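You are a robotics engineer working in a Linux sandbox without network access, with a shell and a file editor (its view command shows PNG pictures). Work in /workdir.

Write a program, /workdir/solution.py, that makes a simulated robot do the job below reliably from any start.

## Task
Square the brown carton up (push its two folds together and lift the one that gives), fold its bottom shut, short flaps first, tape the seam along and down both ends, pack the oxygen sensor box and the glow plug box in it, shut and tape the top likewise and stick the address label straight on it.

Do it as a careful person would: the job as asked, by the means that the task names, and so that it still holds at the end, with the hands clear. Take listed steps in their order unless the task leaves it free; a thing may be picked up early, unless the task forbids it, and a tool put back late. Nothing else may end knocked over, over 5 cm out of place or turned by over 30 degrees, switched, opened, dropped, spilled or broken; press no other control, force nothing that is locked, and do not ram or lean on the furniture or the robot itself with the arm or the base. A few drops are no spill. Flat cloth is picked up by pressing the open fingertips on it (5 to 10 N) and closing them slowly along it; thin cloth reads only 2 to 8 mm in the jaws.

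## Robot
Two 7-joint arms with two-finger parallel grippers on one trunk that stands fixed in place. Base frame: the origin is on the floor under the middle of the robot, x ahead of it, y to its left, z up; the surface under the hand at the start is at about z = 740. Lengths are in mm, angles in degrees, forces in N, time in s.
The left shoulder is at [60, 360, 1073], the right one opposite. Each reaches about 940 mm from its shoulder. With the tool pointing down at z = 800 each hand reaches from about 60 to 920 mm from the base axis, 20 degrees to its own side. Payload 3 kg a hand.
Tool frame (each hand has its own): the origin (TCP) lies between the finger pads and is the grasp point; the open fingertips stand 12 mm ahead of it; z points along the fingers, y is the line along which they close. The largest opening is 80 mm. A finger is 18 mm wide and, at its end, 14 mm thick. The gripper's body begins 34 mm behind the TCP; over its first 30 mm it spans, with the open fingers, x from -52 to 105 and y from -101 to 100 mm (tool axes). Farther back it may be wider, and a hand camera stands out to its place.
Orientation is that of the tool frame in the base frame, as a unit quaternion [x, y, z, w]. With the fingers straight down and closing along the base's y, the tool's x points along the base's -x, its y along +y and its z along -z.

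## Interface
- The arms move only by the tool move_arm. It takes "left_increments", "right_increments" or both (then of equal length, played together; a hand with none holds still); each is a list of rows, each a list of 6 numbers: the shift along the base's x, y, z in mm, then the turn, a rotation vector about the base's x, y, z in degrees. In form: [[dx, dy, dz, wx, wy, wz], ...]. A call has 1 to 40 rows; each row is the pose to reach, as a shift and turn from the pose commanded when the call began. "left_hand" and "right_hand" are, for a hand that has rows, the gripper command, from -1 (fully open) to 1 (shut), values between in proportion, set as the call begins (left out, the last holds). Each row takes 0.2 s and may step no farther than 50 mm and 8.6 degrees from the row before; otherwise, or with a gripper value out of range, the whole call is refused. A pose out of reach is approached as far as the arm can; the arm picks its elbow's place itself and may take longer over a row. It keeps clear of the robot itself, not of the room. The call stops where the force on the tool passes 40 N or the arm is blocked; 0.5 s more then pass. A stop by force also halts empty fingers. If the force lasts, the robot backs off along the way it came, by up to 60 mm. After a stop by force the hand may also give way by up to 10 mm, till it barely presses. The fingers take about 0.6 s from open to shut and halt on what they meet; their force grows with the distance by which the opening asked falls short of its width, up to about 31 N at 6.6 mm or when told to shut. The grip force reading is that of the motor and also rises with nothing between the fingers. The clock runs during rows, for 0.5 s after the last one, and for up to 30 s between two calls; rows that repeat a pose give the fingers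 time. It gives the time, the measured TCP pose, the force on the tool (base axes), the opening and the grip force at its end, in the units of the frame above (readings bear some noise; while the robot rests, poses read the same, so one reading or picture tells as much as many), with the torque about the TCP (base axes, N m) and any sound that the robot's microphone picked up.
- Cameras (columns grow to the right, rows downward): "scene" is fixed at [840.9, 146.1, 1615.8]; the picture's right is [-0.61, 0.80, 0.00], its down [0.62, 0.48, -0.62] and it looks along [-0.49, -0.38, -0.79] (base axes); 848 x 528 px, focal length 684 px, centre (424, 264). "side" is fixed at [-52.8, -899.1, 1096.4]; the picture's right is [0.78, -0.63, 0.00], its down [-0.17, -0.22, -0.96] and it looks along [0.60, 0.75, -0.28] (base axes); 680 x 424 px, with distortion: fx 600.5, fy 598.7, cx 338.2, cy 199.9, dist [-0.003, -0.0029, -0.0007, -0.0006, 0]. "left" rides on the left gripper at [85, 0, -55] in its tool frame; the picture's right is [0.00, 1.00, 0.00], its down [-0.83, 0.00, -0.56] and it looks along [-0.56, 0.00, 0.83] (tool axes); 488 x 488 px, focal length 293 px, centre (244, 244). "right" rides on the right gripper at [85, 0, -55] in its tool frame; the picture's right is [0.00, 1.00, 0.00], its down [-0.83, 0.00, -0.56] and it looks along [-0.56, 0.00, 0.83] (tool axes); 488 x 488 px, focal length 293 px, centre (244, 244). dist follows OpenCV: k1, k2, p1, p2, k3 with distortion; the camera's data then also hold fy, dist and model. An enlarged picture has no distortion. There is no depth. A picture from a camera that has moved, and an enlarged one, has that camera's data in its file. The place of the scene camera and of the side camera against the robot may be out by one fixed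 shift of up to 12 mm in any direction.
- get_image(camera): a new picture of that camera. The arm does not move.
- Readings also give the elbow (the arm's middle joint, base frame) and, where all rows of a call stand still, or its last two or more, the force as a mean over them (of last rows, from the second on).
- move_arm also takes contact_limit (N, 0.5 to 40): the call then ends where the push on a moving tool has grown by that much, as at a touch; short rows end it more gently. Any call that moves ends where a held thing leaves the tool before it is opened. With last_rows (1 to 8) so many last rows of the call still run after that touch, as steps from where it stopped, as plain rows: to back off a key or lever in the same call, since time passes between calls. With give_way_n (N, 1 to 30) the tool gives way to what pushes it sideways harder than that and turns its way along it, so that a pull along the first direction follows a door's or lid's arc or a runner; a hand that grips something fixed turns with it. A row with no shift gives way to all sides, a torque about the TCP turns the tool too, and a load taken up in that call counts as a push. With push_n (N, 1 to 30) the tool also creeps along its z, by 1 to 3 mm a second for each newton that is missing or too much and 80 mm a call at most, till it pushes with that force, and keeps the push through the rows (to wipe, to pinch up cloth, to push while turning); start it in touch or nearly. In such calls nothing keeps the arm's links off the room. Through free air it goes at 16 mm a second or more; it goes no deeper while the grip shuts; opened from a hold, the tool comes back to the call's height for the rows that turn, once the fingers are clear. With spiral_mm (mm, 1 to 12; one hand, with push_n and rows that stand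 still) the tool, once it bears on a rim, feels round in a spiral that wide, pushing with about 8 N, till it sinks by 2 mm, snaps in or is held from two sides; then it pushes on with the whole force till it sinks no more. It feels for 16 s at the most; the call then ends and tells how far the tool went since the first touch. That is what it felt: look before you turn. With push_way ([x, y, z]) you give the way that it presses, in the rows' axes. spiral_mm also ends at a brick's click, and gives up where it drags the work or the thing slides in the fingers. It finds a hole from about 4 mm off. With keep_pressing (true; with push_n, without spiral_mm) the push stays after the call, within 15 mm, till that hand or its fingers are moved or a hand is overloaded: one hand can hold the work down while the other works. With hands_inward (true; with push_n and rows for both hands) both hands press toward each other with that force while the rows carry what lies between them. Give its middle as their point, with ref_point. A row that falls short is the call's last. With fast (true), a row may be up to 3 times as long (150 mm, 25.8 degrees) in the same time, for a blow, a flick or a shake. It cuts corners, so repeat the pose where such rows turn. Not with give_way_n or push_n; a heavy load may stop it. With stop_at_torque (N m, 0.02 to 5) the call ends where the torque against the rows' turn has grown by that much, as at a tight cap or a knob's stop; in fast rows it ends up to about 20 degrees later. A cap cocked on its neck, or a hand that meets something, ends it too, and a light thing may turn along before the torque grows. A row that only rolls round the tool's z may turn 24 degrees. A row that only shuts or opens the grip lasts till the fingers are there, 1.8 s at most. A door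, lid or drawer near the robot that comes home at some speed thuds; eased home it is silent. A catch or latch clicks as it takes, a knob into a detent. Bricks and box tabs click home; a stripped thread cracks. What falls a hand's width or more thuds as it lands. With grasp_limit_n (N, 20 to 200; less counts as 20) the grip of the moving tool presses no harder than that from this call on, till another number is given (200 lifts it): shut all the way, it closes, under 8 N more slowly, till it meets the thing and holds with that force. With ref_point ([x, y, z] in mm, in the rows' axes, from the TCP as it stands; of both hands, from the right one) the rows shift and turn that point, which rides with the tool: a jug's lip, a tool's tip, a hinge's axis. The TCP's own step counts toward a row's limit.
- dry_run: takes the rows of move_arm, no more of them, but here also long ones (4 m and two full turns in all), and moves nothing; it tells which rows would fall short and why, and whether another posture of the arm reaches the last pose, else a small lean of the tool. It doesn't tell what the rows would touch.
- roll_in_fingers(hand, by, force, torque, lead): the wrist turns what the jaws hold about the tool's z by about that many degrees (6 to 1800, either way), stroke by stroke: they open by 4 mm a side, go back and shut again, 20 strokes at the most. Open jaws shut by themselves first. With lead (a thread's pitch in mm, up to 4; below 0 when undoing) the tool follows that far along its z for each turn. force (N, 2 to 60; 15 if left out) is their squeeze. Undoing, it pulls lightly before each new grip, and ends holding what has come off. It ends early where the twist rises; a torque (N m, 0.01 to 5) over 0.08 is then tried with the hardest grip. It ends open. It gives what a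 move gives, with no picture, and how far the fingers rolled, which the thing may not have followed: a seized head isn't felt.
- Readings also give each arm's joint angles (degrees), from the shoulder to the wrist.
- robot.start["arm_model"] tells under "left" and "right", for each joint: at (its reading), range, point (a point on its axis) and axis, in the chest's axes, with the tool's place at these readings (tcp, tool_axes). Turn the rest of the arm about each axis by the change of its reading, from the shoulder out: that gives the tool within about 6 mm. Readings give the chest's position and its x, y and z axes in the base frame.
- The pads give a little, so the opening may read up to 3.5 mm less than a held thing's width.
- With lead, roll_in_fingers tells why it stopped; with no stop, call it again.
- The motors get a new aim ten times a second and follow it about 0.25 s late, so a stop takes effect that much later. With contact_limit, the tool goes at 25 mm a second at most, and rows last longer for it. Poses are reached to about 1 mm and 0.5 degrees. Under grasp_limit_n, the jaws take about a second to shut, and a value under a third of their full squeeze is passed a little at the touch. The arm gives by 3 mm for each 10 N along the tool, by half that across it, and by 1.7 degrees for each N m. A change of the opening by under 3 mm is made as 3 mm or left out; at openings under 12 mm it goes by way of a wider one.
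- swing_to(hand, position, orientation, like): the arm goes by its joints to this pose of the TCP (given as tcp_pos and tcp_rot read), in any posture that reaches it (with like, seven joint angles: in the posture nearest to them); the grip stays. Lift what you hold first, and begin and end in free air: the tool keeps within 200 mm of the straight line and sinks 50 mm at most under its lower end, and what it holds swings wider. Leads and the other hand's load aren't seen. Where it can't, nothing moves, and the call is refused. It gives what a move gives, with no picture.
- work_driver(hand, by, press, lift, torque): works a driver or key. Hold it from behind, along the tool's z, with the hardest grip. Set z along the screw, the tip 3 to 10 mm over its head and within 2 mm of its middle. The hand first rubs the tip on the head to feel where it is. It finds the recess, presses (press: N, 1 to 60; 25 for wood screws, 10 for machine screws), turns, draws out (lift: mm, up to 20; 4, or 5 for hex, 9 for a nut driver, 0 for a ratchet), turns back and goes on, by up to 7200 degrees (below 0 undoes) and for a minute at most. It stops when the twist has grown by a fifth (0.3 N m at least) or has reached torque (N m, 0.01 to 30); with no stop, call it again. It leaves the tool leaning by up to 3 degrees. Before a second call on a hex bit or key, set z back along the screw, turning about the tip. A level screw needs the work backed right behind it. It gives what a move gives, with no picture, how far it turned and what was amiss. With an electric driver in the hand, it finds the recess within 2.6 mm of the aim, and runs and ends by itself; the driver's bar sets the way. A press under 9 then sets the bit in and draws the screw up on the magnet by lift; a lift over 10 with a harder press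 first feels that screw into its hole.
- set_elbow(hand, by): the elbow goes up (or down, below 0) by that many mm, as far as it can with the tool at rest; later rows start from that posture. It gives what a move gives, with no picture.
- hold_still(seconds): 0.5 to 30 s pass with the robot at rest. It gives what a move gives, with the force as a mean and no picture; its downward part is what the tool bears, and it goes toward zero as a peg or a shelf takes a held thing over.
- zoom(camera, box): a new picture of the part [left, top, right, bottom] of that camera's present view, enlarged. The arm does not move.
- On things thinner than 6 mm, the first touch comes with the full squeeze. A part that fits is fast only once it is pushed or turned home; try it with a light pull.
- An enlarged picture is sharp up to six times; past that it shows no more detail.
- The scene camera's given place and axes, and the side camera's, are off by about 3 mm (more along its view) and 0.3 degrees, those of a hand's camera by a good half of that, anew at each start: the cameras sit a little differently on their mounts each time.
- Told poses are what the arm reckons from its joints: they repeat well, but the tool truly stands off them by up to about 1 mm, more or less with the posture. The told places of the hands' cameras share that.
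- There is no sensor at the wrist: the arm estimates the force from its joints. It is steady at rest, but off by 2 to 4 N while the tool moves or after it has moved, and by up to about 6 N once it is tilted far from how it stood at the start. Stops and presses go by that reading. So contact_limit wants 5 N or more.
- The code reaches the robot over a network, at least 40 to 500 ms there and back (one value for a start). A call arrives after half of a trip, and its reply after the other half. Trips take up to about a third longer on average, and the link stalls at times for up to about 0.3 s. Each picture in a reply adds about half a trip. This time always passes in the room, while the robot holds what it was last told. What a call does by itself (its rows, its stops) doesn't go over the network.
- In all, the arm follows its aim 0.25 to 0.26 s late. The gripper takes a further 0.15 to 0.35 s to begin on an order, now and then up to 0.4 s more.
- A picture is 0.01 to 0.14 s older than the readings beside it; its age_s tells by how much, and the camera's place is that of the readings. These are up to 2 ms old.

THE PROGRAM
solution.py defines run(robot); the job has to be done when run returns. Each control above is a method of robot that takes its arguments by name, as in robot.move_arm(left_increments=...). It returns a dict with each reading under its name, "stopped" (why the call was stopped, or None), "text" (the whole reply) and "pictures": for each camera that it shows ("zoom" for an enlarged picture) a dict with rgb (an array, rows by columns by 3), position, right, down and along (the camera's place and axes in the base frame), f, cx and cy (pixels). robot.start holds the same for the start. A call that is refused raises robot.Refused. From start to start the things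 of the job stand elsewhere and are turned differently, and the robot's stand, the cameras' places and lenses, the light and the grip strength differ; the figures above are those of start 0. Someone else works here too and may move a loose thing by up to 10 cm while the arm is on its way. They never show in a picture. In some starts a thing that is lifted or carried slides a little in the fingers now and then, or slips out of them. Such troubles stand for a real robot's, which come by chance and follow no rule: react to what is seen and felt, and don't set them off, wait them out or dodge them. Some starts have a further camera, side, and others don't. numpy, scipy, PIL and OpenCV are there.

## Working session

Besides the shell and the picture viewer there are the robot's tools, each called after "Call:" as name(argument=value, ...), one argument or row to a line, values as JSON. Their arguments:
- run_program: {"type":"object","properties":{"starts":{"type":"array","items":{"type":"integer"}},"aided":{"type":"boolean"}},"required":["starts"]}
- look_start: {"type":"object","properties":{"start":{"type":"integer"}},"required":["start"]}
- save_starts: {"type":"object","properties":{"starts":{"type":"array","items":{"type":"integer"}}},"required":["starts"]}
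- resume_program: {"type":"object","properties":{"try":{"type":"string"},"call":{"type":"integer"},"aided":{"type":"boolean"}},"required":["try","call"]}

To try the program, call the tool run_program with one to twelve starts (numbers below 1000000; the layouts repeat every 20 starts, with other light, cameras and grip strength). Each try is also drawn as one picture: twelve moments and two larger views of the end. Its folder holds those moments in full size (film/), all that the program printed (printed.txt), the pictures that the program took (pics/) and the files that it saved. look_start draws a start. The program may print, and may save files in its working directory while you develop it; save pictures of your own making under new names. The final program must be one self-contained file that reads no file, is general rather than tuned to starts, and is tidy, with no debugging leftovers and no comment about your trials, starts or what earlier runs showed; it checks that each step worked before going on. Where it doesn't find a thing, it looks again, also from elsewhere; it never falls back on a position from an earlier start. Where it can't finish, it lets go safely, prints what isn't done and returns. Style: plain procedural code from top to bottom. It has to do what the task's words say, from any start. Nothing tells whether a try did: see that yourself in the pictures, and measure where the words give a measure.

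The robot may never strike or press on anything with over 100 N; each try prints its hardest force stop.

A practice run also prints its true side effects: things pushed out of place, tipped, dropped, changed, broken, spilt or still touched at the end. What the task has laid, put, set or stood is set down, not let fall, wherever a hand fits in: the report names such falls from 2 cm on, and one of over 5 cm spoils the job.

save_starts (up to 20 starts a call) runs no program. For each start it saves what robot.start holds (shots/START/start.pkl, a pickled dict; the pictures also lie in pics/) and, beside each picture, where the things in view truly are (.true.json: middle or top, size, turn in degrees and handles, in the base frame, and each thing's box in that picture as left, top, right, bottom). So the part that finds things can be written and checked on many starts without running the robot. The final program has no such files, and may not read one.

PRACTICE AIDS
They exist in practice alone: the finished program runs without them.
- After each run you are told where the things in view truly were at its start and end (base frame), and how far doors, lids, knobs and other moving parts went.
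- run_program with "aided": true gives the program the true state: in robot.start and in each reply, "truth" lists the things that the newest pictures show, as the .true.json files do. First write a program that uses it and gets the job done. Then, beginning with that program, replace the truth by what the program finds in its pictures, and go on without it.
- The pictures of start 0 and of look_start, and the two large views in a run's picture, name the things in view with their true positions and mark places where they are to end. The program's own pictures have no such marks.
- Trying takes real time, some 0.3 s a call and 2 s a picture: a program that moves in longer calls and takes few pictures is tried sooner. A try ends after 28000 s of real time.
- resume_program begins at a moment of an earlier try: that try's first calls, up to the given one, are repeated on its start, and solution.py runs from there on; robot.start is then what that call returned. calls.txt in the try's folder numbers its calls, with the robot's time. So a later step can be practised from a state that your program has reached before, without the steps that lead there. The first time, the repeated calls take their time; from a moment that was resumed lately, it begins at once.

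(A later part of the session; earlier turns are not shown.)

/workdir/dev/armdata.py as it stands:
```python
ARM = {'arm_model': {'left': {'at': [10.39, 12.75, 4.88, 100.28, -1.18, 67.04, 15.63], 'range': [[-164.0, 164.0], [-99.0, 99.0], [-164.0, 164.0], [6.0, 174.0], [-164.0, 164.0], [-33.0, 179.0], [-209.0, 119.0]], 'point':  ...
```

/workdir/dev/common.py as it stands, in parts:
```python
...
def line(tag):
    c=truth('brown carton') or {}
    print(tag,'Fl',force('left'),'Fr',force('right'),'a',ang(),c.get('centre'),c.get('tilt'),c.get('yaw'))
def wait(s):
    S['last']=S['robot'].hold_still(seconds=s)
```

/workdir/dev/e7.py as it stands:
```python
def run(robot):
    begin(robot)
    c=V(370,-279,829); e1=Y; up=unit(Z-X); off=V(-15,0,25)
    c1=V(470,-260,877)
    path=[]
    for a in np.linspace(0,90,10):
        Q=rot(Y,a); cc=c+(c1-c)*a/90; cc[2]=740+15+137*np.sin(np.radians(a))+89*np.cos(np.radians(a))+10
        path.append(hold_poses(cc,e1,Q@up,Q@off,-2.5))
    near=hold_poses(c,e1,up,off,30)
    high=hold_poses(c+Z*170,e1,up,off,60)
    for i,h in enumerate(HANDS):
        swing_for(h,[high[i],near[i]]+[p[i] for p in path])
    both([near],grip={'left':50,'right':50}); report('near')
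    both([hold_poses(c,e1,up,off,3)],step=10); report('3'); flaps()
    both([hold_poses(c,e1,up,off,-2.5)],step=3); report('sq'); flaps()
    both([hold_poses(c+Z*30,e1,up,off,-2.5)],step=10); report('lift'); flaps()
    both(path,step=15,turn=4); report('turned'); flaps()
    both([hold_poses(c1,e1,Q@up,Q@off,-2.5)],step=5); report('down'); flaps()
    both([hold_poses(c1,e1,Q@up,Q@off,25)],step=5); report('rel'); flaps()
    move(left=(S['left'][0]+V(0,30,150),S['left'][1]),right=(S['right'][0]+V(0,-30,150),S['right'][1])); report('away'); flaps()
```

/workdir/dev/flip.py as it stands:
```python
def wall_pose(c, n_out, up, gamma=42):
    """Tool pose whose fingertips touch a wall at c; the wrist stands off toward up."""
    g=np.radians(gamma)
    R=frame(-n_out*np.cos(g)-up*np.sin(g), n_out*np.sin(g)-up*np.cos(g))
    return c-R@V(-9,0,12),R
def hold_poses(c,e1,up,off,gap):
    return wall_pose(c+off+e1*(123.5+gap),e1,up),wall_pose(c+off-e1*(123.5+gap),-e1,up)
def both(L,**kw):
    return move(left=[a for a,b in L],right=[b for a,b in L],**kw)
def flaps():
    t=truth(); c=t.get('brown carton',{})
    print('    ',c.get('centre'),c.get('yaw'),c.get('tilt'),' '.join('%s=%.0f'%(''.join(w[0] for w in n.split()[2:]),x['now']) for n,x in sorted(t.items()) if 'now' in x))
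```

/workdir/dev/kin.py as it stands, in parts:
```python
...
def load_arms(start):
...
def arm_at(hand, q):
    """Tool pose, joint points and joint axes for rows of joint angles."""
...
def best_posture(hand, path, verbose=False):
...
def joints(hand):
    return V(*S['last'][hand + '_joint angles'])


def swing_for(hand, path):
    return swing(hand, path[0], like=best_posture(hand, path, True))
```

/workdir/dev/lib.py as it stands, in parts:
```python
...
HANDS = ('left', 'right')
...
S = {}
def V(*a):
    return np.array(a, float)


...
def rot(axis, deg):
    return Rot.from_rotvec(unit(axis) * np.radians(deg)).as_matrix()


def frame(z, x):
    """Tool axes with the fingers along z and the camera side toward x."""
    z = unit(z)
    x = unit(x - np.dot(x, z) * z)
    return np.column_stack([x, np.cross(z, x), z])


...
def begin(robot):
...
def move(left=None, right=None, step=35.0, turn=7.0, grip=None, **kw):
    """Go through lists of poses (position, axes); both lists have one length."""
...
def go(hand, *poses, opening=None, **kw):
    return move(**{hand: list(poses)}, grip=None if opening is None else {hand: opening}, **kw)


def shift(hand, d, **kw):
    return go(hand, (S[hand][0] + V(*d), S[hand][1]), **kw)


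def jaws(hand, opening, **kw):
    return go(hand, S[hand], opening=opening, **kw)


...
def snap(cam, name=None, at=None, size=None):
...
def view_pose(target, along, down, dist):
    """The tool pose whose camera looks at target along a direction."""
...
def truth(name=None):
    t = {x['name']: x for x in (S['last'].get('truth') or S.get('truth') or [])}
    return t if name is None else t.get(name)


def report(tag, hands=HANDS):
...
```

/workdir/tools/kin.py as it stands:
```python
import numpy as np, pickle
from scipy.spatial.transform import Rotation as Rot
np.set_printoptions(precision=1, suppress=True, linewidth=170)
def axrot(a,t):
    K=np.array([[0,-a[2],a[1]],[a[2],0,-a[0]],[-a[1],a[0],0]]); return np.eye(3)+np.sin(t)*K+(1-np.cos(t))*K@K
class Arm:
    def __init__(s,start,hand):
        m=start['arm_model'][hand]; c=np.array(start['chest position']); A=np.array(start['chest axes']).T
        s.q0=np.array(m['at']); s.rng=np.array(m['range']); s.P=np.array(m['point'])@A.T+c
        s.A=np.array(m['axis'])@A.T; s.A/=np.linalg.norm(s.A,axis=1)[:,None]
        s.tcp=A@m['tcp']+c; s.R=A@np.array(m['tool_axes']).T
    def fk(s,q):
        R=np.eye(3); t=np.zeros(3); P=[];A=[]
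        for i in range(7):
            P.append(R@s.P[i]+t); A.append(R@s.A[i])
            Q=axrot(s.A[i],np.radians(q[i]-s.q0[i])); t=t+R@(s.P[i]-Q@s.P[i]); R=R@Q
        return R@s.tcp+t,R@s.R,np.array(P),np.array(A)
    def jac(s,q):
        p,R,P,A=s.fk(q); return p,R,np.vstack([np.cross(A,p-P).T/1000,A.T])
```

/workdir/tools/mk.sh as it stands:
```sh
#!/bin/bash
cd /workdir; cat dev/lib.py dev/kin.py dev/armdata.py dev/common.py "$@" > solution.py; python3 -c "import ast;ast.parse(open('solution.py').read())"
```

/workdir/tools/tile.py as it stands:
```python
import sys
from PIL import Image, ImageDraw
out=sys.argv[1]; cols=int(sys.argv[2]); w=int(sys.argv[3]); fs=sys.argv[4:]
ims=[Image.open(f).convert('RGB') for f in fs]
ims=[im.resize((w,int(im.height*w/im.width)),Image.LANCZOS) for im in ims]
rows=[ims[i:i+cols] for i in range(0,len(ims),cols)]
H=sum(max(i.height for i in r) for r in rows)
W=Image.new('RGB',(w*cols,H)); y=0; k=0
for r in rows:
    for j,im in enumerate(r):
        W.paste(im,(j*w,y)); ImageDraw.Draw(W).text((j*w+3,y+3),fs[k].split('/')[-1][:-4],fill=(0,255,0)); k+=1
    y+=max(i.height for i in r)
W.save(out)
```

```bash
cd /workdir; head -5 runs/017_start4/printed.txt | cut -c1-300
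cat > dev/e9.py <<'E'
def run(robot):
    begin(robot)
    print(joints('left'),S['last']['left_elbow'])
    p,R,P,A=arm_at('left',joints('left')[None]); print(p,P[0])
    for d in ((0,0,-20),(0,-20,0),(0,20,0),(20,0,0),(-20,0,0),(0,0,20),(0,-60,0),(20,-20,-20)):
        print(d,robot.dry_run(left_increments=[[*d,0,0,0]])['text'][:150])
    for w in ((10,0,0),(-10,0,0),(0,10,0),(0,-10,0),(0,0,10),(0,0,-10)):
        print(w,robot.dry_run(left_increments=[[0,0,0,*w]])['text'][:150])
    snap('scene','s')
    go('right',view_pose(V(300,0,950),V(-0.3,1,-0.3),-Z,500)); snap('right','r')
E
tools/mk.sh dev/flip.py dev/e9.py; cat runs/017_start4/calls.txt | tail -11
```

```text
    left score -102.4 miss 16.9 [ -23.  -71.   85.  149.  140.   47. -136.] -> [-97. -55. 118. 104. 104. 102. -81.]
    right score -11.1 miss 0.1 [   4.  -46.  -57.  164.   29.   59. -168.] -> [  24.   35.  -49.  113.   48.  109. -117.]
  short left [ 354.3 -103.4  891.7] [ 354.1 -110.6  854.9] ['left hand out of reach, approached as far as the arm can: row 5 (row 5: joint 5 at its end (1 is at the shoulder); short by 37.0 mm and 0.0 degrees)']
near t=82 | l p[ 354. -103.  892.] F[-0.3  2.6  2.1] o50.2 | r p[ 354. -447.  855.] F[1.8 1.8 2.5] o50.2 ['left hand out of reach, approached as far as the arm can: row 5 (row 5: joint 5 at its end (1 is at the shoulder); short by 37.0 mm and 0.0 degrees)']
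  short left [ 354.2 -103.7  891.8] [ 354.1 -137.6  854.9] ["left hand out of reach, approached as far as the arm can: row 1 (row 1: the arm would meet the robot's body; short by 8.0 mm and 0.0 degrees)"]
28 73.0 s hold_still
29 76.8 s swing_to
30 80.2 s swing_to
31 82.1 s move_arm
32 83.1 s move_arm
33 84.3 s move_arm
34 85.4 s move_arm
35 86.5 s move_arm
36 93.1 s move_arm
37 95.1 s move_arm
38 97.1 s move_arm
```

Call:
resume_program(
  try="017_start4",
  call=31,
)

```text
start 4: the program ran to its end; ended at 91 s after 17 calls; force stops 0; side effects: none; picture: runs/018_start4/film.png
truly, at the start (base frame, mm): brown carton middle [370.0, -165.0, 742.0], turned -90.0 degrees; oxygen sensor box middle [310.0, 40.0, 760.0], turned -2.0 degrees; brown carton inside top [325.0, -165.0, 828.0], turned -90.0 degrees; glow plug box middle [283.0, 150.0, 757.0], turned -118.0 degrees; address label middle [485.0, 90.0, 815.0], turned -90.0 degrees; brown carton back top flap middle [464.0, -335.0, 752.0], turned to 0.0 degrees (shut 90.0, open 0.0); leaflet middle [769.0, -250.0, 873.0], turned -90.0 degrees; brown carton back wall middle [370.0, -335.0, 752.0], turned to 178.0 degrees (shut 90.0, open 0.0); red tape gun middle [384.0, -586.0, 769.0], turned 10.0 degrees; brown carton front top flap middle [464.0, -165.0, 742.0], turned to 0.0 degrees (shut 90.0, open 0.0); label feeder middle [511.0, 90.0, 777.0], turned -90.0 degrees; brown carton left top flap middle [460.0, -130.0, 749.0], turned to 0.0 degrees (shut 90.0, open 0.0); brown carton back bottom flap middle [276.0, -335.0, 752.0], turned to 0.0 degrees (shut 90.0, open 0.0); brown carton left wall middle [370.0, -130.0, 749.0], turned to 2.0 degrees (shut 90.0, open 0.0);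 brown carton front bottom flap middle [276.0, -165.0, 742.0], turned to 0.0 degrees (shut 90.0, open 0.0)
truly, at the end (base frame, mm): oxygen sensor box middle [310.0, 40.0, 760.0], turned -2.0 degrees; glow plug box middle [283.0, 150.0, 757.0], turned -118.0 degrees; address label middle [485.0, 90.0, 815.0], turned -90.0 degrees; brown carton left wall middle [371.0, -156.0, 829.0], turned to 90.3 degrees (shut 90.0, open 0.0); brown carton left bottom flap middle [281.0, -155.0, 829.0], turned to 0.0 degrees (shut 90.0, open 0.0); brown carton right wall middle [369.0, -400.0, 829.0], turned to 90.3 degrees (shut 90.0, open 0.0); brown carton left top flap middle [461.0, -156.0, 829.0], turned to 0.0 degrees (shut 90.0, open 0.0); brown carton right top flap middle [459.0, -400.0, 829.0], turned to 0.0 degrees (shut 90.0, open 0.0); brown carton back wall middle [370.0, -277.0, 915.0], turned to 89.7 degrees (shut 90.0, open 0.0); brown carton right bottom flap middle [279.0, -399.0, 829.0], turned to 0.0 degrees (shut 90.0, open 0.0); brown carton back top flap middle [464.0, -278.0, 915.0], turned to 0.0 degrees (shut 90.0, open 0.0); brown carton back bottom flap middle [276.0, -277.0, 915.0], turned to 0.0 degrees (shut 90.0, open 0.0); red tape gun middle [384.0, -586.0, 769.0], turned 10.0 degrees; brown carton front bottom flap middle [276.0, -278.0, 742.0], turned to 0.2 degrees (shut 90.0, open 0.0); brown carton front top flap middle [464.0, -279.0, 742.0], turned to 0.2 degrees (shut 90.0, open 0.0); label feeder middle [511.0, 90.0, 777.0], turned -90.0 degrees
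truly, parts that move: brown carton back top flap turns from 90 (shut) to 0 (open) degrees: 0 at the start, 0 to 0 on the way, 0 at the end; brown carton back wall turns from 90 (shut) to 0 (open) degrees: 178 at the start, 89.7 to 178 on the way, 89.7 at the end; brown carton front top flap turns from 90 (shut) to 0 (open) degrees: 0 at the start, 0 to 0.2 on the way, 0.2 at the end; brown carton left top flap turns from 90 (shut) to 0 (open) degrees: 0 at the start, 0 to 0 on the way, 0 at the end; brown carton back bottom flap turns from 90 (shut) to 0 (open) degrees: 0 at the start, 0 to 0 on the way, 0 at the end; brown carton left wall turns from 90 (shut) to 0 (open) degrees: 2 at the start, 2 to 90.3 on the way, 90.3 at the end; brown carton front bottom flap turns from 90 (shut) to 0 (open) degrees: 0 at the start, 0 to 0.2 on the way, 0.2 at the end; brown carton right wall turns from 90 (shut) to 0 (open) degrees: 90.3 at the start, 90.3 to 90.3 on the way, 90.3 at the end
[ -35.8  -63.2  105.7  141.5  163.7   42.9 -158.5] [-131.0, 125.1, 1196.0]
[[ 354.3 -103.   891.7]] [[  60.   360.4 1073. ]
 [  60.   360.4 1073. ]
 [-168.8  195.4 1215.5]
 [-130.5  125.1 1195.6]
 [ 190.7   -3.6 1010. ]
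 [ 190.7   -3.6 1010. ]
 [ 307.1  -28.5  939. ]]
(0, 0, -20) left hand would fall short: row 1 (row 1: joint 5 at its end (1 is at the shoulder); short by 20.0 mm and 0.0 degrees; no clear posture reaches the la
(0, -20, 0) every row is in reach
(0, 20, 0) left hand would fall short: row 1 (row 1: the arm would meet the robot's body; short by 20.0 mm and 0.0 degrees; another posture of the arm reaches th
(20, 0, 0) every row is in reach
(-20, 0, 0) left hand would fall short: row 1 (row 1: the arm would meet the robot's body; short by 20.0 mm and 0.0 degrees; another posture of the arm reaches th
(0, 0, 20) every row is in reach
(0, -60, 0) every row is in reach
(20, -20, -20) left hand would fall short: row 1 (row 1: the arm would meet the robot's body; short by 35.0 mm and 0.0 degrees; no clear posture reaches the last pos
(10, 0, 0) every row is in reach
(-10, 0, 0) left hand would fall short: row 1 (row 1: joint 5 at its end (1 is at the shoulder); short by 0.0 mm and 10.0 degrees; no clear posture reaches the la
(0, 10, 0) every row is in reach
(0, -10, 0) left hand would fall short: row 1 (row 1: joint 5 at its end (1 is at the shoulder); short by 0.0 mm and 10.0 degrees; no clear posture reaches the la
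(0, 0, 10) left hand would fall short: row 1 (row 1: the arm would meet the robot's body; short by 0.0 mm and 10.0 degrees; another posture of the arm reaches th
(0, 0, -10) every row is in reach
  short right [ 383.2 -415.9  941.1] [ 415.4 -384.8 1024.5] ['right hand out of reach, approached as far as the arm can: row 11 (row 11: joint 2, 7 at its end (1 is at the shoulder); short by 9.0 mm and 9.0 degrees)']
```

```bash
cd /workdir
cat > dev/off.py <<'E'
import sys
for f in ['lib','kin','armdata','common']+MODS: exec(open('/workdir/dev/%s.py'%f).read())
load_arms(ARM)
E
cat > out/o1.py <<'E'
MODS=['flip']; exec(open('/workdir/dev/off.py').read())
c=V(370,-279,829); e1=Y; off=V(-15,0,25); c1=V(470,-260,877)
for a0 in (-45,-30,-15,0):
    up=rot(Y,a0)@Z; path=[]
    for a in np.linspace(0,90,10):
        Q=rot(Y,a); cc=c+(c1-c)*a/90; cc[2]=740+15+137*np.sin(np.radians(a))+89*np.cos(np.radians(a))+10
        path.append(hold_poses(cc,e1,Q@up,Q@off,-2.5))
    near=hold_poses(c,e1,up,off,0); high=hold_poses(c+Z*170,e1,up,off,60)
    print(a0)
    for i,h in enumerate(HANDS): best_posture(h,[high[i],near[i]]+[p[i] for p in path],True)
E
time python3 out/o1.py
```

```text
-45
    left score -71.9 miss 9.8 [ -23.  -81.   86.  150.  140.   54. -128.] -> [-94. -61. 112. 104. 110. 107. -79.]
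    right score -9.6 miss 0.1 [   3.  -45.  -56.  164.   29.   59. -169.] -> [  24.   35.  -48.  113.   47.  108. -117.]
-30
    left score -8.8 miss 0.0 [ -19.  -37.   78.  145.  124.   33. -140.] -> [-111.  -50.  132.   98.   98.  104.  -71.]
    right score -0.0 miss 0.0 [ -25.  -27.  -23.  158.   42.   75. -169.] -> [-10.  32. -11. 108.  34. 108. -95.]
-15
    left score 3.6 miss 0.0 [  77.   -7.  -16.  141.  103.   11. -135.] -> [ 41.  45. -14.  93.  83.  96. -61.]
    right score 1.0 miss 0.0 [ -23.  -24.  -22.  153.   35.   79. -154.] -> [-11.  39. -11. 100.  35. 119. -85.]
0
    left score 4.5 miss 0.0 [  43.   -8.   12.  142.   85.   27. -109.] -> [ 22.  49.   9.  90.  75.  94. -49.]
    right score 3.6 miss 0.0 [ -21.  -19.  -21.  148.   29.   84. -141.] -> [-11.  45. -11.  95.  37. 128. -74.]
real	0m0.920s
user	0m1.024s
sys	0m0.037s
```

```bash
cd /workdir; sed -i 's/up=unit(Z-X)/up=rot(Y,-10)@Z/' dev/e7.py; tools/mk.sh dev/flip.py dev/e7.py
```

```text
(no output)
```

Call:
resume_program(
  try="012_start4",
  call=28,
  aided=true,
)

```text
start 4: the program ran to its end; ended at 98 s after 10 calls; force stops 3, the hardest at 42 N; side effects: none; picture: runs/019_start4/film.png
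truly, at the start (base frame, mm): brown carton middle [370.0, -165.0, 742.0], turned -90.0 degrees; oxygen sensor box middle [310.0, 40.0, 760.0], turned -2.0 degrees; brown carton inside top [325.0, -165.0, 828.0], turned -90.0 degrees; glow plug box middle [283.0, 150.0, 757.0], turned -118.0 degrees; address label middle [485.0, 90.0, 815.0], turned -90.0 degrees; brown carton back top flap middle [464.0, -335.0, 752.0], turned to 0.0 degrees (shut 90.0, open 0.0); leaflet middle [769.0, -250.0, 873.0], turned -90.0 degrees; brown carton back wall middle [370.0, -335.0, 752.0], turned to 178.0 degrees (shut 90.0, open 0.0); red tape gun middle [384.0, -586.0, 769.0], turned 10.0 degrees; brown carton front top flap middle [464.0, -165.0, 742.0], turned to 0.0 degrees (shut 90.0, open 0.0); label feeder middle [511.0, 90.0, 777.0], turned -90.0 degrees; brown carton left top flap middle [460.0, -130.0, 749.0], turned to 0.0 degrees (shut 90.0, open 0.0); brown carton back bottom flap middle [276.0, -335.0, 752.0], turned to 0.0 degrees (shut 90.0, open 0.0); brown carton left wall middle [370.0, -130.0, 749.0], turned to 2.0 degrees (shut 90.0, open 0.0); brown carton front bottom flap middle [276.0, -165.0, 742.0], turned to 0.0 degrees (shut 90.0, open 0.0)
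truly, at the end (base frame, mm): brown carton middle [383.0, -275.0, 742.0], turned -89.0 degrees; oxygen sensor box middle [310.0, 40.0, 760.0], turned -2.0 degrees; glow plug box middle [283.0, 150.0, 757.0], turned -118.0 degrees; address label middle [485.0, 90.0, 815.0], turned -90.0 degrees; brown carton back top flap middle [477.0, -279.0, 914.0], turned to 1.3 degrees (shut 90.0, open 0.0); brown carton left top flap middle [471.0, -154.0, 829.0], turned to 0.0 degrees (shut 90.0, open 0.0); brown carton back wall middle [384.0, -281.0, 915.0], turned to 92.2 degrees (shut 90.0, open 0.0); brown carton left wall middle [381.0, -156.0, 829.0], turned to 87.8 degrees (shut 90.0, open 0.0); brown carton right wall middle [386.0, -400.0, 829.0], turned to 87.8 degrees (shut 90.0, open 0.0); brown carton back bottom flap middle [290.0, -283.0, 915.0], turned to 0.1 degrees (shut 90.0, open 0.0); brown carton left bottom flap middle [291.0, -158.0, 829.0], turned to 0.0 degrees (shut 90.0, open 0.0); brown carton right bottom flap middle [296.0, -402.0, 828.0], turned to 0.0 degrees (shut 90.0, open 0.0); label feeder middle [511.0, 90.0, 777.0], turned -90.0 degrees; red tape gun middle [384.0, -586.0, 769.0], turned 10.0 degrees; brown carton front top flap middle [477.0, -272.0, 742.0], turned to 0.8 degrees (shut 90.0, open 0.0); leaflet middle [769.0, -250.0, 873.0], turned -90.0 degrees
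truly, parts that move: brown carton back top flap turns from 90 (shut) to 0 (open) degrees: 0 at the start, 0 to 8.6 on the way, 1.3 at the end; brown carton back wall turns from 90 (shut) to 0 (open) degrees: 178 at the start, 89.1 to 178 on the way, 92.2 at the end; brown carton front top flap turns from 90 (shut) to 0 (open) degrees: 0 at the start, 0 to 4.7 on the way, 0.8 at the end; brown carton left top flap turns from 90 (shut) to 0 (open) degrees: 0 at the start, 0 to 0 on the way, 0 at the end; brown carton back bottom flap turns from 90 (shut) to 0 (open) degrees: 0 at the start, 0 to 0.1 on the way, 0.1 at the end; brown carton left wall turns from 90 (shut) to 0 (open) degrees: 2 at the start, 2 to 90.9 on the way, 87.8 at the end; brown carton front bottom flap turns from 90 (shut) to 0 (open) degrees: 0 at the start, 0 to 0.2 on the way, 0.2 at the end; brown carton right wall turns from 90 (shut) to 0 (open) degrees: 90.3 at the start, 87.8 to 90.9 on the way, 87.8 at the end
] o50.2 | r p[ 354. -448.  855.] F[0.7 0.4 2.3] o50.2 
3 t=82 | l p[ 355. -138.  855.] F[0.9 4.3 1.9] o50.2 | r p[ 355. -421.  855.] F[ 1.  -0.2  3.8] o50.2 
     [370.0, -279.0, 742.0] -90.0 0 bbf=0 btf=0 bw=90 fbf=0 ftf=0 lbf=0 ltf=0 lw=90 rbf=0 rtf=0 rw=90
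sq t=84 | l p[ 356. -140.  855.] F[1.1 8.9 2.8] o50.2 | r p[ 355. -417.  856.] F[ 0.7 -5.3  3.2] o50.2 
     [370.0, -279.0, 742.0] -90.0 0 bbf=0 btf=0 bw=90 fbf=0 ftf=0 lbf=0 ltf=0 lw=90 rbf=0 rtf=0 rw=90
lift t=85 | l p[ 356. -140.  885.] F[-0.8  8.1  1.9] o50.2 | r p[ 354. -418.  886.] F[ 0.  -5.2  3. ] o50.2 
     [370.0, -279.0, 742.0] -90.0 0 bbf=0 btf=0 bw=90 fbf=0 ftf=0 lbf=0 ltf=0 lw=90 rbf=0 rtf=0 rw=90
  stopped: stopped in row 27 (right hand): the force on the tool passed its limit at 42 N (the readings are from after the stop); the commanded pose is now the measured one
turned t=92 | l p[ 483. -126.  934.] F[0.1 1.9 2.1] o50.2 | r p[ 483. -397.  946.] F[-0.8  2.  12.4] o44.8 ['stopped in row 27 (right hand): the force on the tool passed its limit at 42 N (the readings are from after the stop); the commanded pose is now the measured one']
     [385.0, -274.0, 746.0] -90.0 5 bbf=0 btf=7 bw=90 ftf=5 lbf=0 ltf=0 lw=90 rbf=0 rtf=-0 rw=90
  stopped: stopped in row 5 (right hand): the force on the tool passed its limit at 42 N (the readings are from after the stop); the commanded pose is now the measured one
down t=94 | l p[ 487. -126.  923.] F[-0.8  0.2  1.4] o50.2 | r p[ 486. -396.  942.] F[ 2.1  1.1 13. ] o39.1 ['stopped in row 5 (right hand): the force on the tool passed its limit at 42 N (the readings are from after the stop); the commanded pose is now the measured one']
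     [384.0, -274.0, 746.0] -89.0 5 bbf=0 btf=8 bw=89 ftf=5 lbf=0 ltf=0 lw=91 rbf=0 rtf=-1 rw=91
  stopped: stopped in row 5 (right hand): the force on the tool passed its limit at 42 N (the readings are from after the stop); the commanded pose is now the measured one
rel t=96 | l p[ 490. -116.  914.] F[0.4 1.8 1.5] o50.2 | r p[ 488. -404.  939.] F[-0.1  2.6 12.6] o36.5 ['stopped in row 5 (right hand): the force on the tool passed its limit at 42 N (the readings are from after the stop); the commanded pose is now the measured one']
     [384.0, -274.0, 746.0] -89.0 4 bbf=0 btf=9 bw=92 ftf=4 lbf=0 ltf=0 lw=88 rbf=0 rtf=-1 rw=88
away t=97 | l p[ 490.  -86. 1063.] F[0.  1.5 0.9] o50.2 | r p[ 488. -435. 1087.] F[0.6 1.7 3.3] o34.6 
     [383.0, -275.0, 742.0] -89.0 0 bbf=0 btf=1 bw=92 ftf=1 lbf=0 ltf=0 lw=88 rbf=0 rtf=-1 rw=88
```

```bash
cd /workdir; cat > dev/e10.py <<'E'
def hp(c,e1,up,off,gap,g):
    return wall_pose(c+off+e1*(123.5+gap),e1,up,g),wall_pose(c+off-e1*(123.5+gap),-e1,up,g)
def run(robot):
    begin(robot)
    c=V(370,-279,829); e1=Y; up=rot(Y,-10)@Z; off=V(0,0,25)
    for g,o in ((42,50),(42,0)):
      both([hp(c,e1,up,off,4,g)],step=10,grip={'left':o,'right':o}); wait(1); line('free')
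      for gap in (-2.5,-4,-6):
        both([hp(c,e1,up,off,gap,g)],step=3); wait(1); line('sq %d %s'%(g,gap))
        both([hp(c+Z*15,e1,up,off,gap,g)],step=3); line('lift'); wait(3); line('3s'); flaps()
        both([hp(c,e1,up,off,gap,g)],step=3); both([hp(c,e1,up,off,4,g)],step=3)
E
tools/mk.sh dev/flip.py dev/e10.py; tail -11 runs/019_start4/calls.txt
```

```text
28 73.0 s hold_still
29 76.1 s swing_to
30 79.1 s swing_to
31 81.1 s move_arm
32 82.5 s move_arm
33 83.8 s move_arm
34 85.2 s move_arm
35 91.5 s move_arm
36 93.6 s move_arm
37 95.5 s move_arm
38 97.4 s move_arm
```

Call:
resume_program(
  try="019_start4",
  call=32,
  aided=true,
)

```text
start 4: the program ran to its end; ended at 164 s after 40 calls; force stops 0; side effects: none; picture: runs/020_start4/film.png
truly, at the start (base frame, mm): brown carton middle [370.0, -165.0, 742.0], turned -90.0 degrees; oxygen sensor box middle [310.0, 40.0, 760.0], turned -2.0 degrees; brown carton inside top [325.0, -165.0, 828.0], turned -90.0 degrees; glow plug box middle [283.0, 150.0, 757.0], turned -118.0 degrees; address label middle [485.0, 90.0, 815.0], turned -90.0 degrees; brown carton back top flap middle [464.0, -335.0, 752.0], turned to 0.0 degrees (shut 90.0, open 0.0); leaflet middle [769.0, -250.0, 873.0], turned -90.0 degrees; brown carton back wall middle [370.0, -335.0, 752.0], turned to 178.0 degrees (shut 90.0, open 0.0); red tape gun middle [384.0, -586.0, 769.0], turned 10.0 degrees; brown carton front top flap middle [464.0, -165.0, 742.0], turned to 0.0 degrees (shut 90.0, open 0.0); label feeder middle [511.0, 90.0, 777.0], turned -90.0 degrees; brown carton left top flap middle [460.0, -130.0, 749.0], turned to 0.0 degrees (shut 90.0, open 0.0); brown carton back bottom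 flap middle [276.0, -335.0, 752.0], turned to 0.0 degrees (shut 90.0, open 0.0); brown carton left wall middle [370.0, -130.0, 749.0], turned to 2.0 degrees (shut 90.0, open 0.0); brown carton front bottom flap middle [276.0, -165.0, 742.0], turned to 0.0 degrees (shut 90.0, open 0.0)
truly, at the end (base frame, mm): brown carton middle [370.0, -279.0, 742.0], turned -90.0 degrees; oxygen sensor box middle [310.0, 40.0, 760.0], turned -2.0 degrees; glow plug box middle [283.0, 150.0, 757.0], turned -118.0 degrees; address label middle [485.0, 90.0, 815.0], turned -90.0 degrees; brown carton left wall middle [370.0, -157.0, 829.0], turned to 89.9 degrees (shut 90.0, open 0.0); brown carton right wall middle [370.0, -401.0, 829.0], turned to 89.9 degrees (shut 90.0, open 0.0); brown carton left bottom flap middle [280.0, -157.0, 829.0], turned to 0.0 degrees (shut 90.0, open 0.0); brown carton right top flap middle [460.0, -401.0, 828.0], turned to 0.0 degrees (shut 90.0, open 0.0); brown carton right bottom flap middle [280.0, -401.0, 828.0], turned to 0.0 degrees (shut 90.0, open 0.0); brown carton left top flap middle [460.0, -157.0, 829.0], turned to 0.0 degrees (shut 90.0, open 0.0); brown carton back wall middle [370.0, -279.0, 915.0], turned to 90.1 degrees (shut 90.0, open 0.0); brown carton back bottom flap middle [276.0, -279.0, 915.0], turned to 0.0 degrees (shut 90.0, open 0.0); brown carton back top flap middle [464.0, -279.0, 915.0], turned to 0.0 degrees (shut 90.0, open 0.0); red tape gun middle [384.0, -586.0, 769.0], turned 10.0 degrees; brown carton front bottom flap middle [276.0, -279.0, 742.0], turned to 0.2 degrees (shut 90.0, open 0.0); brown carton front top flap middle [464.0, -279.0, 742.0], turned to 0.2 degrees (shut 90.0, open 0.0)
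truly, parts that move: brown carton back top flap turns from 90 (shut) to 0 (open) degrees: 0 at the start, 0 to 0 on the way, 0 at the end; brown carton back wall turns from 90 (shut) to 0 (open) degrees: 178 at the start, 89.7 to 178 on the way, 90.1 at the end; brown carton front top flap turns from 90 (shut) to 0 (open) degrees: 0 at the start, 0 to 0.2 on the way, 0.2 at the end; brown carton left top flap turns from 90 (shut) to 0 (open) degrees: 0 at the start, 0 to 0 on the way, 0 at the end; brown carton back bottom flap turns from 90 (shut) to 0 (open) degrees: 0 at the start, 0 to 0 on the way, 0 at the end; brown carton left wall turns from 90 (shut) to 0 (open) degrees: 2 at the start, 2 to 90.3 on the way, 89.9 at the end; brown carton front bottom flap turns from 90 (shut) to 0 (open) degrees: 0 at the start, 0 to 0.2 on the way, 0.2 at the end; brown carton right wall turns from 90 (shut) to 0 (open) degrees: 90.3 at the start, 89.8 to 90.3 on the way, 89.9 at the end
free Fl [0.4 2.1 2.6] Fr [-0.3  1.7  3.1] a 90.3 [370.0, -279.0, 742.0] 0 -90.0
sq 42 -2.5 Fl [0.5 9.6 2.6] Fr [-0.8 -6.   2.6] a 90.3 [370.0, -279.0, 742.0] 0 -90.0
lift Fl [0.6 8.3 0.7] Fr [-0.4 -2.8  1.6] a 89.9 [370.0, -279.0, 742.0] 0 -90.0
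3s Fl [0.8 8.1 0.9] Fr [-0.5 -2.7  1.6] a 90.0 [370.0, -279.0, 742.0] 0 -90.0
     [370.0, -279.0, 742.0] -90.0 0 bbf=0 btf=0 bw=90 fbf=0 ftf=0 lbf=0 ltf=0 lw=90 rbf=0 rtf=0 rw=90
sq 42 -4 Fl [ 0.  11.5  1.8] Fr [ 0.1 -8.3  2.6] a 90.1 [370.0, -279.0, 742.0] 0 -90.0
lift Fl [-0.2 10.9 -0.9] Fr [-0.5 -7.8  3.1] a 89.9 [370.0, -279.0, 742.0] 0 -90.0
3s Fl [-0.4 10.9 -0.9] Fr [-0.2 -7.9  3.1] a 89.9 [370.0, -279.0, 742.0] 0 -90.0
     [370.0, -279.0, 742.0] -90.0 0 bbf=0 btf=0 bw=90 fbf=0 ftf=0 lbf=0 ltf=0 lw=90 rbf=0 rtf=0 rw=90
sq 42 -6 Fl [ 0.5 15.9  1.9] Fr [ -0.9 -12.9   2.6] a 90.1 [370.0, -279.0, 742.0] 0 -90.0
lift Fl [ 0.1 16.6  0.6] Fr [ -0.3 -11.8   2. ] a 90.1 [370.0, -279.0, 742.0] 0 -90.0
3s Fl [ 0.2 16.5  0.5] Fr [ -0.1 -11.9   1.9] a 90.1 [370.0, -279.0, 742.0] 0 -90.0
     [370.0, -279.0, 742.0] -90.0 0 bbf=0 btf=0 bw=90 fbf=0 ftf=0 lbf=0 ltf=0 lw=90 rbf=0 rtf=0 rw=90
free Fl [0.6 1.9 1.7] Fr [-1.2  1.7  2.5] a 90.0 [370.0, -279.0, 742.0] 0 -90.0
sq 42 -2.5 Fl [-0.6  8.1  2.2] Fr [-0.6 -5.2  2.5] a 90.0 [370.0, -279.0, 742.0] 0 -90.0
lift Fl [-0.1  8.5  2.1] Fr [-0.4 -3.9  1.6] a 90.0 [370.0, -279.0, 742.0] 0 -90.0
3s Fl [-0.1  8.5  2.1] Fr [-0.4 -3.7  1.6] a 90.0 [370.0, -279.0, 742.0] 0 -90.0
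     [370.0, -279.0, 742.0] -90.0 0 bbf=0 btf=0 bw=90 fbf=0 ftf=0 lbf=0 ltf=0 lw=90 rbf=0 rtf=0 rw=90
sq 42 -4 Fl [-0.9 10.7  1.7] Fr [-0.3 -9.2  2.2] a 90.2 [370.0, -279.0, 742.0] 0 -90.0
lift Fl [-0.3 12.2  1. ] Fr [-1.2 -9.5  1.7] a 90.1 [370.0, -279.0, 742.0] 0 -90.0
3s Fl [-0.4 11.8  0.9] Fr [-1.3 -9.2  1.8] a 90.1 [370.0, -279.0, 742.0] 0 -90.0
     [370.0, -279.0, 742.0] -90.0 0 bbf=0 btf=0 bw=90 fbf=0 ftf=0 lbf=0 ltf=0 lw=90 rbf=0 rtf=0 rw=90
sq 42 -6 Fl [ 0.3 14.6  3.1] Fr [ -1.  -11.5   1.7] a 90.2 [370.0, -279.0, 742.0] 0 -90.0
lift Fl [ 0.9 16.9  0.8] Fr [  0.  -12.8   1.5] a 89.9 [370.0, -279.0, 742.0] 0 -90.0
3s Fl [ 0.8 16.4  0.7] Fr [  0.  -12.4   1.4] a 90.0 [370.0, -279.0, 742.0] 0 -90.0
     [370.0, -279.0, 742.0] -90.0 0 bbf=0 btf=0 bw=90 fbf=0 ftf=0 lbf=0 ltf=0 lw=90 rbf=0 rtf=0 rw=90
```

```bash
cd /workdir; ls runs/*/v*tips* runs/*/v*open*; python3 tools/tile.py out/t.png 4 480 $(dirname $(ls runs/*/v*tips*.png))/v0*.png
```

```text
runs/008_start4/v03_tips.json
runs/008_start4/v03_tips.png
runs/008_start4/v04_open.json
runs/008_start4/v04_open.png
```

View /workdir/out/t.png

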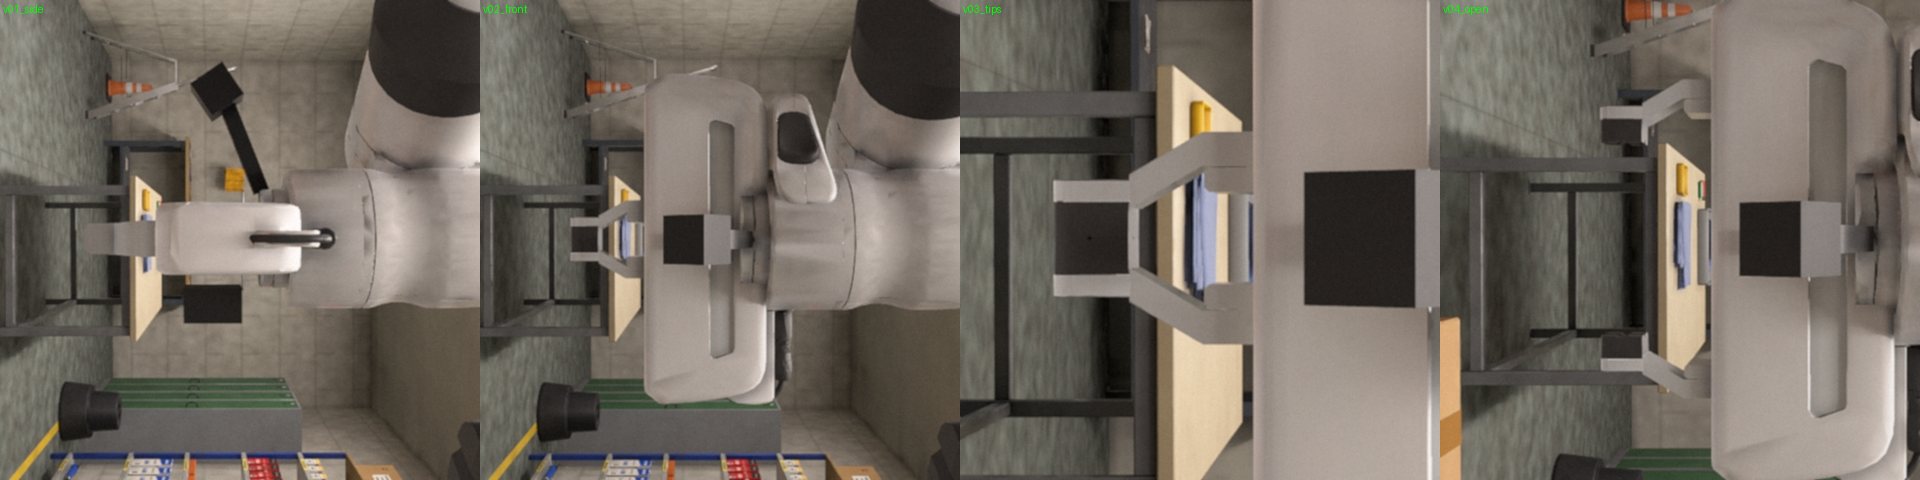

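```bash
cd /workdir; cat > dev/e10.py <<'E'
def hp(c,gap,tilt=0,roll=0):
    out=[]
    for s in (1,-1):
        g=np.radians(tilt)
        R=frame(-s*Y*np.cos(g)-Z*np.sin(g),Z)
        out.append((c+s*Y*(123.5+gap)-R@V(9 if tilt else 0,0,12),R))
    return out
def run(robot):
    begin(robot)
    c=V(370,-279,885)
    high=hp(c+Z*150,40); near=hp(c,30)
    for i,h in enumerate(HANDS): swing_for(h,[high[i],near[i],hp(c,0)[i],hp(c,0,20)[i]])
    both([near],grip={'left':50,'right':50})
    for tilt in (0,20):
      both([hp(c,4,tilt)],step=10); wait(1); line('free')
      for gap in (-3,-6):
        both([hp(c,gap,tilt)],step=3); wait(1); line('sq %d %s'%(tilt,gap))
        both([hp(c+Z*15,gap,tilt)],step=3); line('lift'); wait(3); line('3s')
        both([hp(c,gap,tilt)],step=3); both([hp(c,4,tilt)],step=3)
    both([hp(c,30,20)]); both([hp(c+Z*150,40,20)])
    # pinch the right top flap from the far side
    R=frame(V(-0.7,0,-0.7),V(-1,0,1)); p=V(492,-401,850)
    swing_for('right',[(p+V(80,0,200),R),(p,R)])
    go('right',(p+V(60,0,20),R),(p,R),opening=30); wait(1); line('at')
    jaws('right',0); wait(1); line('pinch'); report('p',['right'])
    for k in range(3):
        shift('right',(0,0,15),step=4); wait(1); line('up'); flaps()
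    wait(5); line('5s'); print(S['last']['right_wrist_torque']); flaps()
E
tools/mk.sh dev/flip.py dev/e10.py
```

```text
(no output)
```

Call:
resume_program(
  try="012_start4",
  call=28,
  aided=true,
)

```text
start 4: the program ran to its end; ended at 168 s after 45 calls; force stops 0; side effects: order carton right top is still touched; picture: runs/021_start4/film.png
truly, at the start (base frame, mm): brown carton middle [370.0, -165.0, 742.0], turned -90.0 degrees; oxygen sensor box middle [310.0, 40.0, 760.0], turned -2.0 degrees; brown carton inside top [325.0, -165.0, 828.0], turned -90.0 degrees; glow plug box middle [283.0, 150.0, 757.0], turned -118.0 degrees; address label middle [485.0, 90.0, 815.0], turned -90.0 degrees; brown carton back top flap middle [464.0, -335.0, 752.0], turned to 0.0 degrees (shut 90.0, open 0.0); leaflet middle [769.0, -250.0, 873.0], turned -90.0 degrees; brown carton back wall middle [370.0, -335.0, 752.0], turned to 178.0 degrees (shut 90.0, open 0.0); red tape gun middle [384.0, -586.0, 769.0], turned 10.0 degrees; brown carton front top flap middle [464.0, -165.0, 742.0], turned to 0.0 degrees (shut 90.0, open 0.0); label feeder middle [511.0, 90.0, 777.0], turned -90.0 degrees; brown carton left top flap middle [460.0, -130.0, 749.0], turned to 0.0 degrees (shut 90.0, open 0.0); brown carton back bottom flap middle [276.0, -335.0, 752.0], turned to 0.0 degrees (shut 90.0, open 0.0); brown carton left wall middle [370.0, -130.0, 749.0], turned to 2.0 degrees (shut 90.0, open 0.0); brown carton front bottom flap middle [276.0, -165.0, 742.0], turned to 0.0 degrees (shut 90.0, open 0.0)
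truly, at the end (base frame, mm): brown carton middle [369.0, -281.0, 764.0], turned -90.0 degrees; oxygen sensor box middle [310.0, 40.0, 760.0], turned -2.0 degrees; glow plug box middle [283.0, 150.0, 757.0], turned -118.0 degrees; address label middle [485.0, 90.0, 815.0], turned -90.0 degrees; brown carton right top flap middle [459.0, -401.0, 874.0], turned to -0.0 degrees (shut 90.0, open 0.0); brown carton right wall middle [369.0, -401.0, 873.0], turned to 79.2 degrees (shut 90.0, open 0.0); brown carton back top flap middle [463.0, -281.0, 938.0], turned to 0.0 degrees (shut 90.0, open 0.0); brown carton back wall middle [369.0, -280.0, 938.0], turned to 100.8 degrees (shut 90.0, open 0.0); brown carton front top flap middle [463.0, -281.0, 765.0], turned to 0.2 degrees (shut 90.0, open 0.0); brown carton left wall middle [370.0, -161.0, 829.0], turned to 79.2 degrees (shut 90.0, open 0.0); brown carton right bottom flap middle [279.0, -400.0, 873.0], turned to 0.0 degrees (shut 90.0, open 0.0); brown carton back bottom flap middle [275.0, -280.0, 938.0], turned to 0.0 degrees (shut 90.0, open 0.0); brown carton left top flap middle [459.0, -161.0, 829.0], turned to 0.0 degrees (shut 90.0, open 0.0); brown carton left bottom flap middle [280.0, -161.0, 828.0], turned to 0.0 degrees (shut 90.0, open 0.0); red tape gun middle [384.0, -586.0, 769.0], turned 10.0 degrees; brown carton front bottom flap middle [276.0, -281.0, 764.0], turned to 0.2 degrees (shut 90.0, open 0.0)
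truly, parts that move: brown carton back top flap turns from 90 (shut) to 0 (open) degrees: 0 at the start, 0 to 0 on the way, 0 at the end; brown carton back wall turns from 90 (shut) to 0 (open) degrees: 178 at the start, 89.7 to 178 on the way, 100.8 at the end; brown carton front top flap turns from 90 (shut) to 0 (open) degrees: 0 at the start, 0 to 0.2 on the way, 0.2 at the end; brown carton left top flap turns from 90 (shut) to 0 (open) degrees: 0 at the start, 0 to 0 on the way, 0 at the end; brown carton back bottom flap turns from 90 (shut) to 0 (open) degrees: 0 at the start, 0 to 0 on the way, 0 at the end; brown carton left wall turns from 90 (shut) to 0 (open) degrees: 2 at the start, 2 to 90.3 on the way, 79.2 at the end; brown carton front bottom flap turns from 90 (shut) to 0 (open) degrees: 0 at the start, 0 to 0.2 on the way, 0.2 at the end; brown carton right wall turns from 90 (shut) to 0 (open) degrees: 90.3 at the start, 79.2 to 90.3 on the way, 79.2 at the end
    left score 11.9 miss 0.0 [ 18.   2.  25. 145. 128.  67.  26.] -> [ 27.  24.  23. 131. 128.  45.  16.]
    right score 12.3 miss 0.0 [-25.   7. -24. 138.  49. 117.  24.] -> [-16.  14. -22. 146.  51.  87.  13.]
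free Fl [1.8 3.1 4.4] Fr [0.5 2.6 1.5] a 90.3 [370.0, -279.0, 742.0] 0 -90.0
sq 0 -3 Fl [ 0.3 11.1  5.5] Fr [ 2.  -4.5  2.1] a 89.8 [370.0, -279.0, 742.0] 0 -90.0
lift Fl [-0.5 10.2  0.7] Fr [ 0.8 -4.5  1.4] a 89.4 [370.0, -279.0, 756.0] 1 -90.0
3s Fl [-0.4 10.2  0.7] Fr [ 0.8 -4.6  1.3] a 89.4 [370.0, -279.0, 756.0] 1 -90.0
sq 0 -6 Fl [-0.3 19.   6.7] Fr [  0.7 -12.3   3.6] a 89.7 [370.0, -279.0, 742.0] 0 -90.0
lift Fl [ 0.3 17.2 -1.6] Fr [  0.4 -11.4   2.6] a 89.1 [370.0, -279.0, 755.0] 1 -90.0
3s Fl [ 0.2 17.4 -1.6] Fr [  0.6 -11.4   2.4] a 89.1 [370.0, -279.0, 755.0] 1 -90.0
free Fl [1.1 2.4 2. ] Fr [-0.4  2.   2.9] a 89.7 [369.0, -278.0, 742.0] 0 -90.0
sq 20 -3 Fl [-0.9  9.9  2. ] Fr [-0.2 -6.4  3.1] a 89.7 [369.0, -278.0, 742.0] 0 -90.0
lift Fl [-0.7  9.8  1.5] Fr [-1.5 -4.7  1.6] a 89.6 [369.0, -278.0, 742.0] 0 -90.0
3s Fl [-0.7  9.7  1.5] Fr [-1.4 -4.9  1.5] a 89.6 [369.0, -278.0, 742.0] 0 -90.0
sq 20 -6 Fl [-1.  16.8  2.6] Fr [ -0.3 -11.2   3.5] a 89.6 [369.0, -278.0, 742.0] 0 -90.0
lift Fl [-0.8 16.8  2.4] Fr [  0.  -11.3   3.1] a 89.7 [369.0, -278.0, 742.0] 0 -90.0
3s Fl [-1.  16.9  2.4] Fr [  0.  -11.2   3.1] a 89.7 [369.0, -278.0, 742.0] 0 -90.0
    right score 14.1 miss 0.0 [ -1.  25.  -3.  86.  -2. 113.  -4.] -> [ -2.  28.  -3. 115.  -2.  82.  -3.]
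at Fl [-0.5  3.4  2.5] Fr [-0.2  0.9  1.6] a 89.6 [369.0, -278.0, 742.0] 0 -90.0
pinch Fl [-0.6  3.4  2.5] Fr [-0.3  1.3  1.7] a 89.7 [369.0, -278.0, 742.0] 0 -90.0
p t=151 | r p[ 492. -401.  850.] F[-0.3  1.3  1.7] o3.4 
up Fl [-0.5  3.4  2.4] Fr [-2.2  1.1  0. ] a 86.4 [369.0, -279.0, 749.0] 3 -90.0
     [369.0, -279.0, 749.0] -90.0 3 bbf=0 btf=0 bw=94 fbf=0 ftf=0 lbf=0 ltf=0 lw=86 rbf=0 rtf=-0 rw=86
up Fl [-0.6  3.4  2.4] Fr [-1.7  0.5  0.1] a 82.9 [369.0, -280.0, 756.0] 7 -90.0
     [369.0, -280.0, 756.0] -90.0 7 bbf=0 btf=0 bw=97 fbf=0 ftf=0 lbf=0 ltf=0 lw=83 rbf=0 rtf=-0 rw=83
up Fl [-0.5  3.5  2.4] Fr [-1.7 -0.6  0.4] a 79.2 [369.0, -281.0, 764.0] 11 -90.0
     [369.0, -281.0, 764.0] -90.0 11 bbf=0 btf=0 bw=101 fbf=0 ftf=0 lbf=0 ltf=0 lw=79 rbf=0 rtf=-0 rw=79
5s Fl [-0.6  3.3  2.3] Fr [-1.8 -0.5  0.3] a 79.2 [369.0, -281.0, 764.0] 11 -90.0
[-0.23, -0.34, -0.03]
     [369.0, -281.0, 764.0] -90.0 11 bbf=0 btf=0 bw=101 fbf=0 ftf=0 lbf=0 ltf=0 lw=79 rbf=0 rtf=-0 rw=79
```

```bash
cd /workdir
cat > dev/flip.py <<'E'
def hold_poses(c,e1,up,gap):
    return [(c+s*e1*(123.5+12+gap),frame(-s*e1,up)) for s in (1,-1)]
def both(L,**kw):
    return move(left=[a for a,b in L],right=[b for a,b in L],**kw)
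def flaps():
    t=truth(); c=t.get('brown carton',{})
    print('    ',c.get('centre'),c.get('yaw'),c.get('tilt'),' '.join('%s=%.0f'%(''.join(w[0] for w in n.split()[2:]),x['now']) for n,x in sorted(t.items()) if 'now' in x))
E
cat > dev/e7.py <<'E'
def run(robot):
    begin(robot)
    c=V(370,-279,829); e1=Y; up=rot(Y,-30)@Z; off=V(-10,0,55)
    c1=V(480,-250,877); e2=rot(Z,15)@Y
    path=[]
    for a in np.linspace(0,90,10):
        Q=rot(Z,15*a/90)@rot(Y,a); cc=c+(c1-c)*a/90; cc[2]=740+15+137*np.sin(np.radians(a))+89*np.cos(np.radians(a))+10
        path.append(hold_poses(cc+Q@off,Q@e1,Q@up,-3.5))
    near=hold_poses(c+off,e1,up,30)
    high=hold_poses(c+off+Z*150,e1,up,50)
    for i,h in enumerate(HANDS):
        swing_for(h,[high[i],near[i]]+[p[i] for p in path])
    both([near],grip={'left':45,'right':45}); line('near')
    both([hold_poses(c+off,e1,up,3)],step=10)
    both([hold_poses(c+off,e1,up,-3.5)],step=3); line('sq'); flaps()
    both(path[:1],step=10); line('lift'); flaps()
    both(path,step=15,turn=4); line('turned'); flaps()
    both([hold_poses(c1+Q@off,e2,Q@up,-3.5)],step=5); line('down'); flaps()
    both([hold_poses(c1+Q@off,e2,Q@up,20)],step=5); line('rel'); flaps()
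    both([hold_poses(c1+Q@off+Z*220,e2,Q@up,40)]); line('away'); flaps()
    for n,t in truth().items():
        if 'carton' in n: print(n,t.get('centre'),t.get('pivot'),t.get('axis'))
E
tools/mk.sh dev/flip.py dev/e7.py
```

```text
(no output)
```

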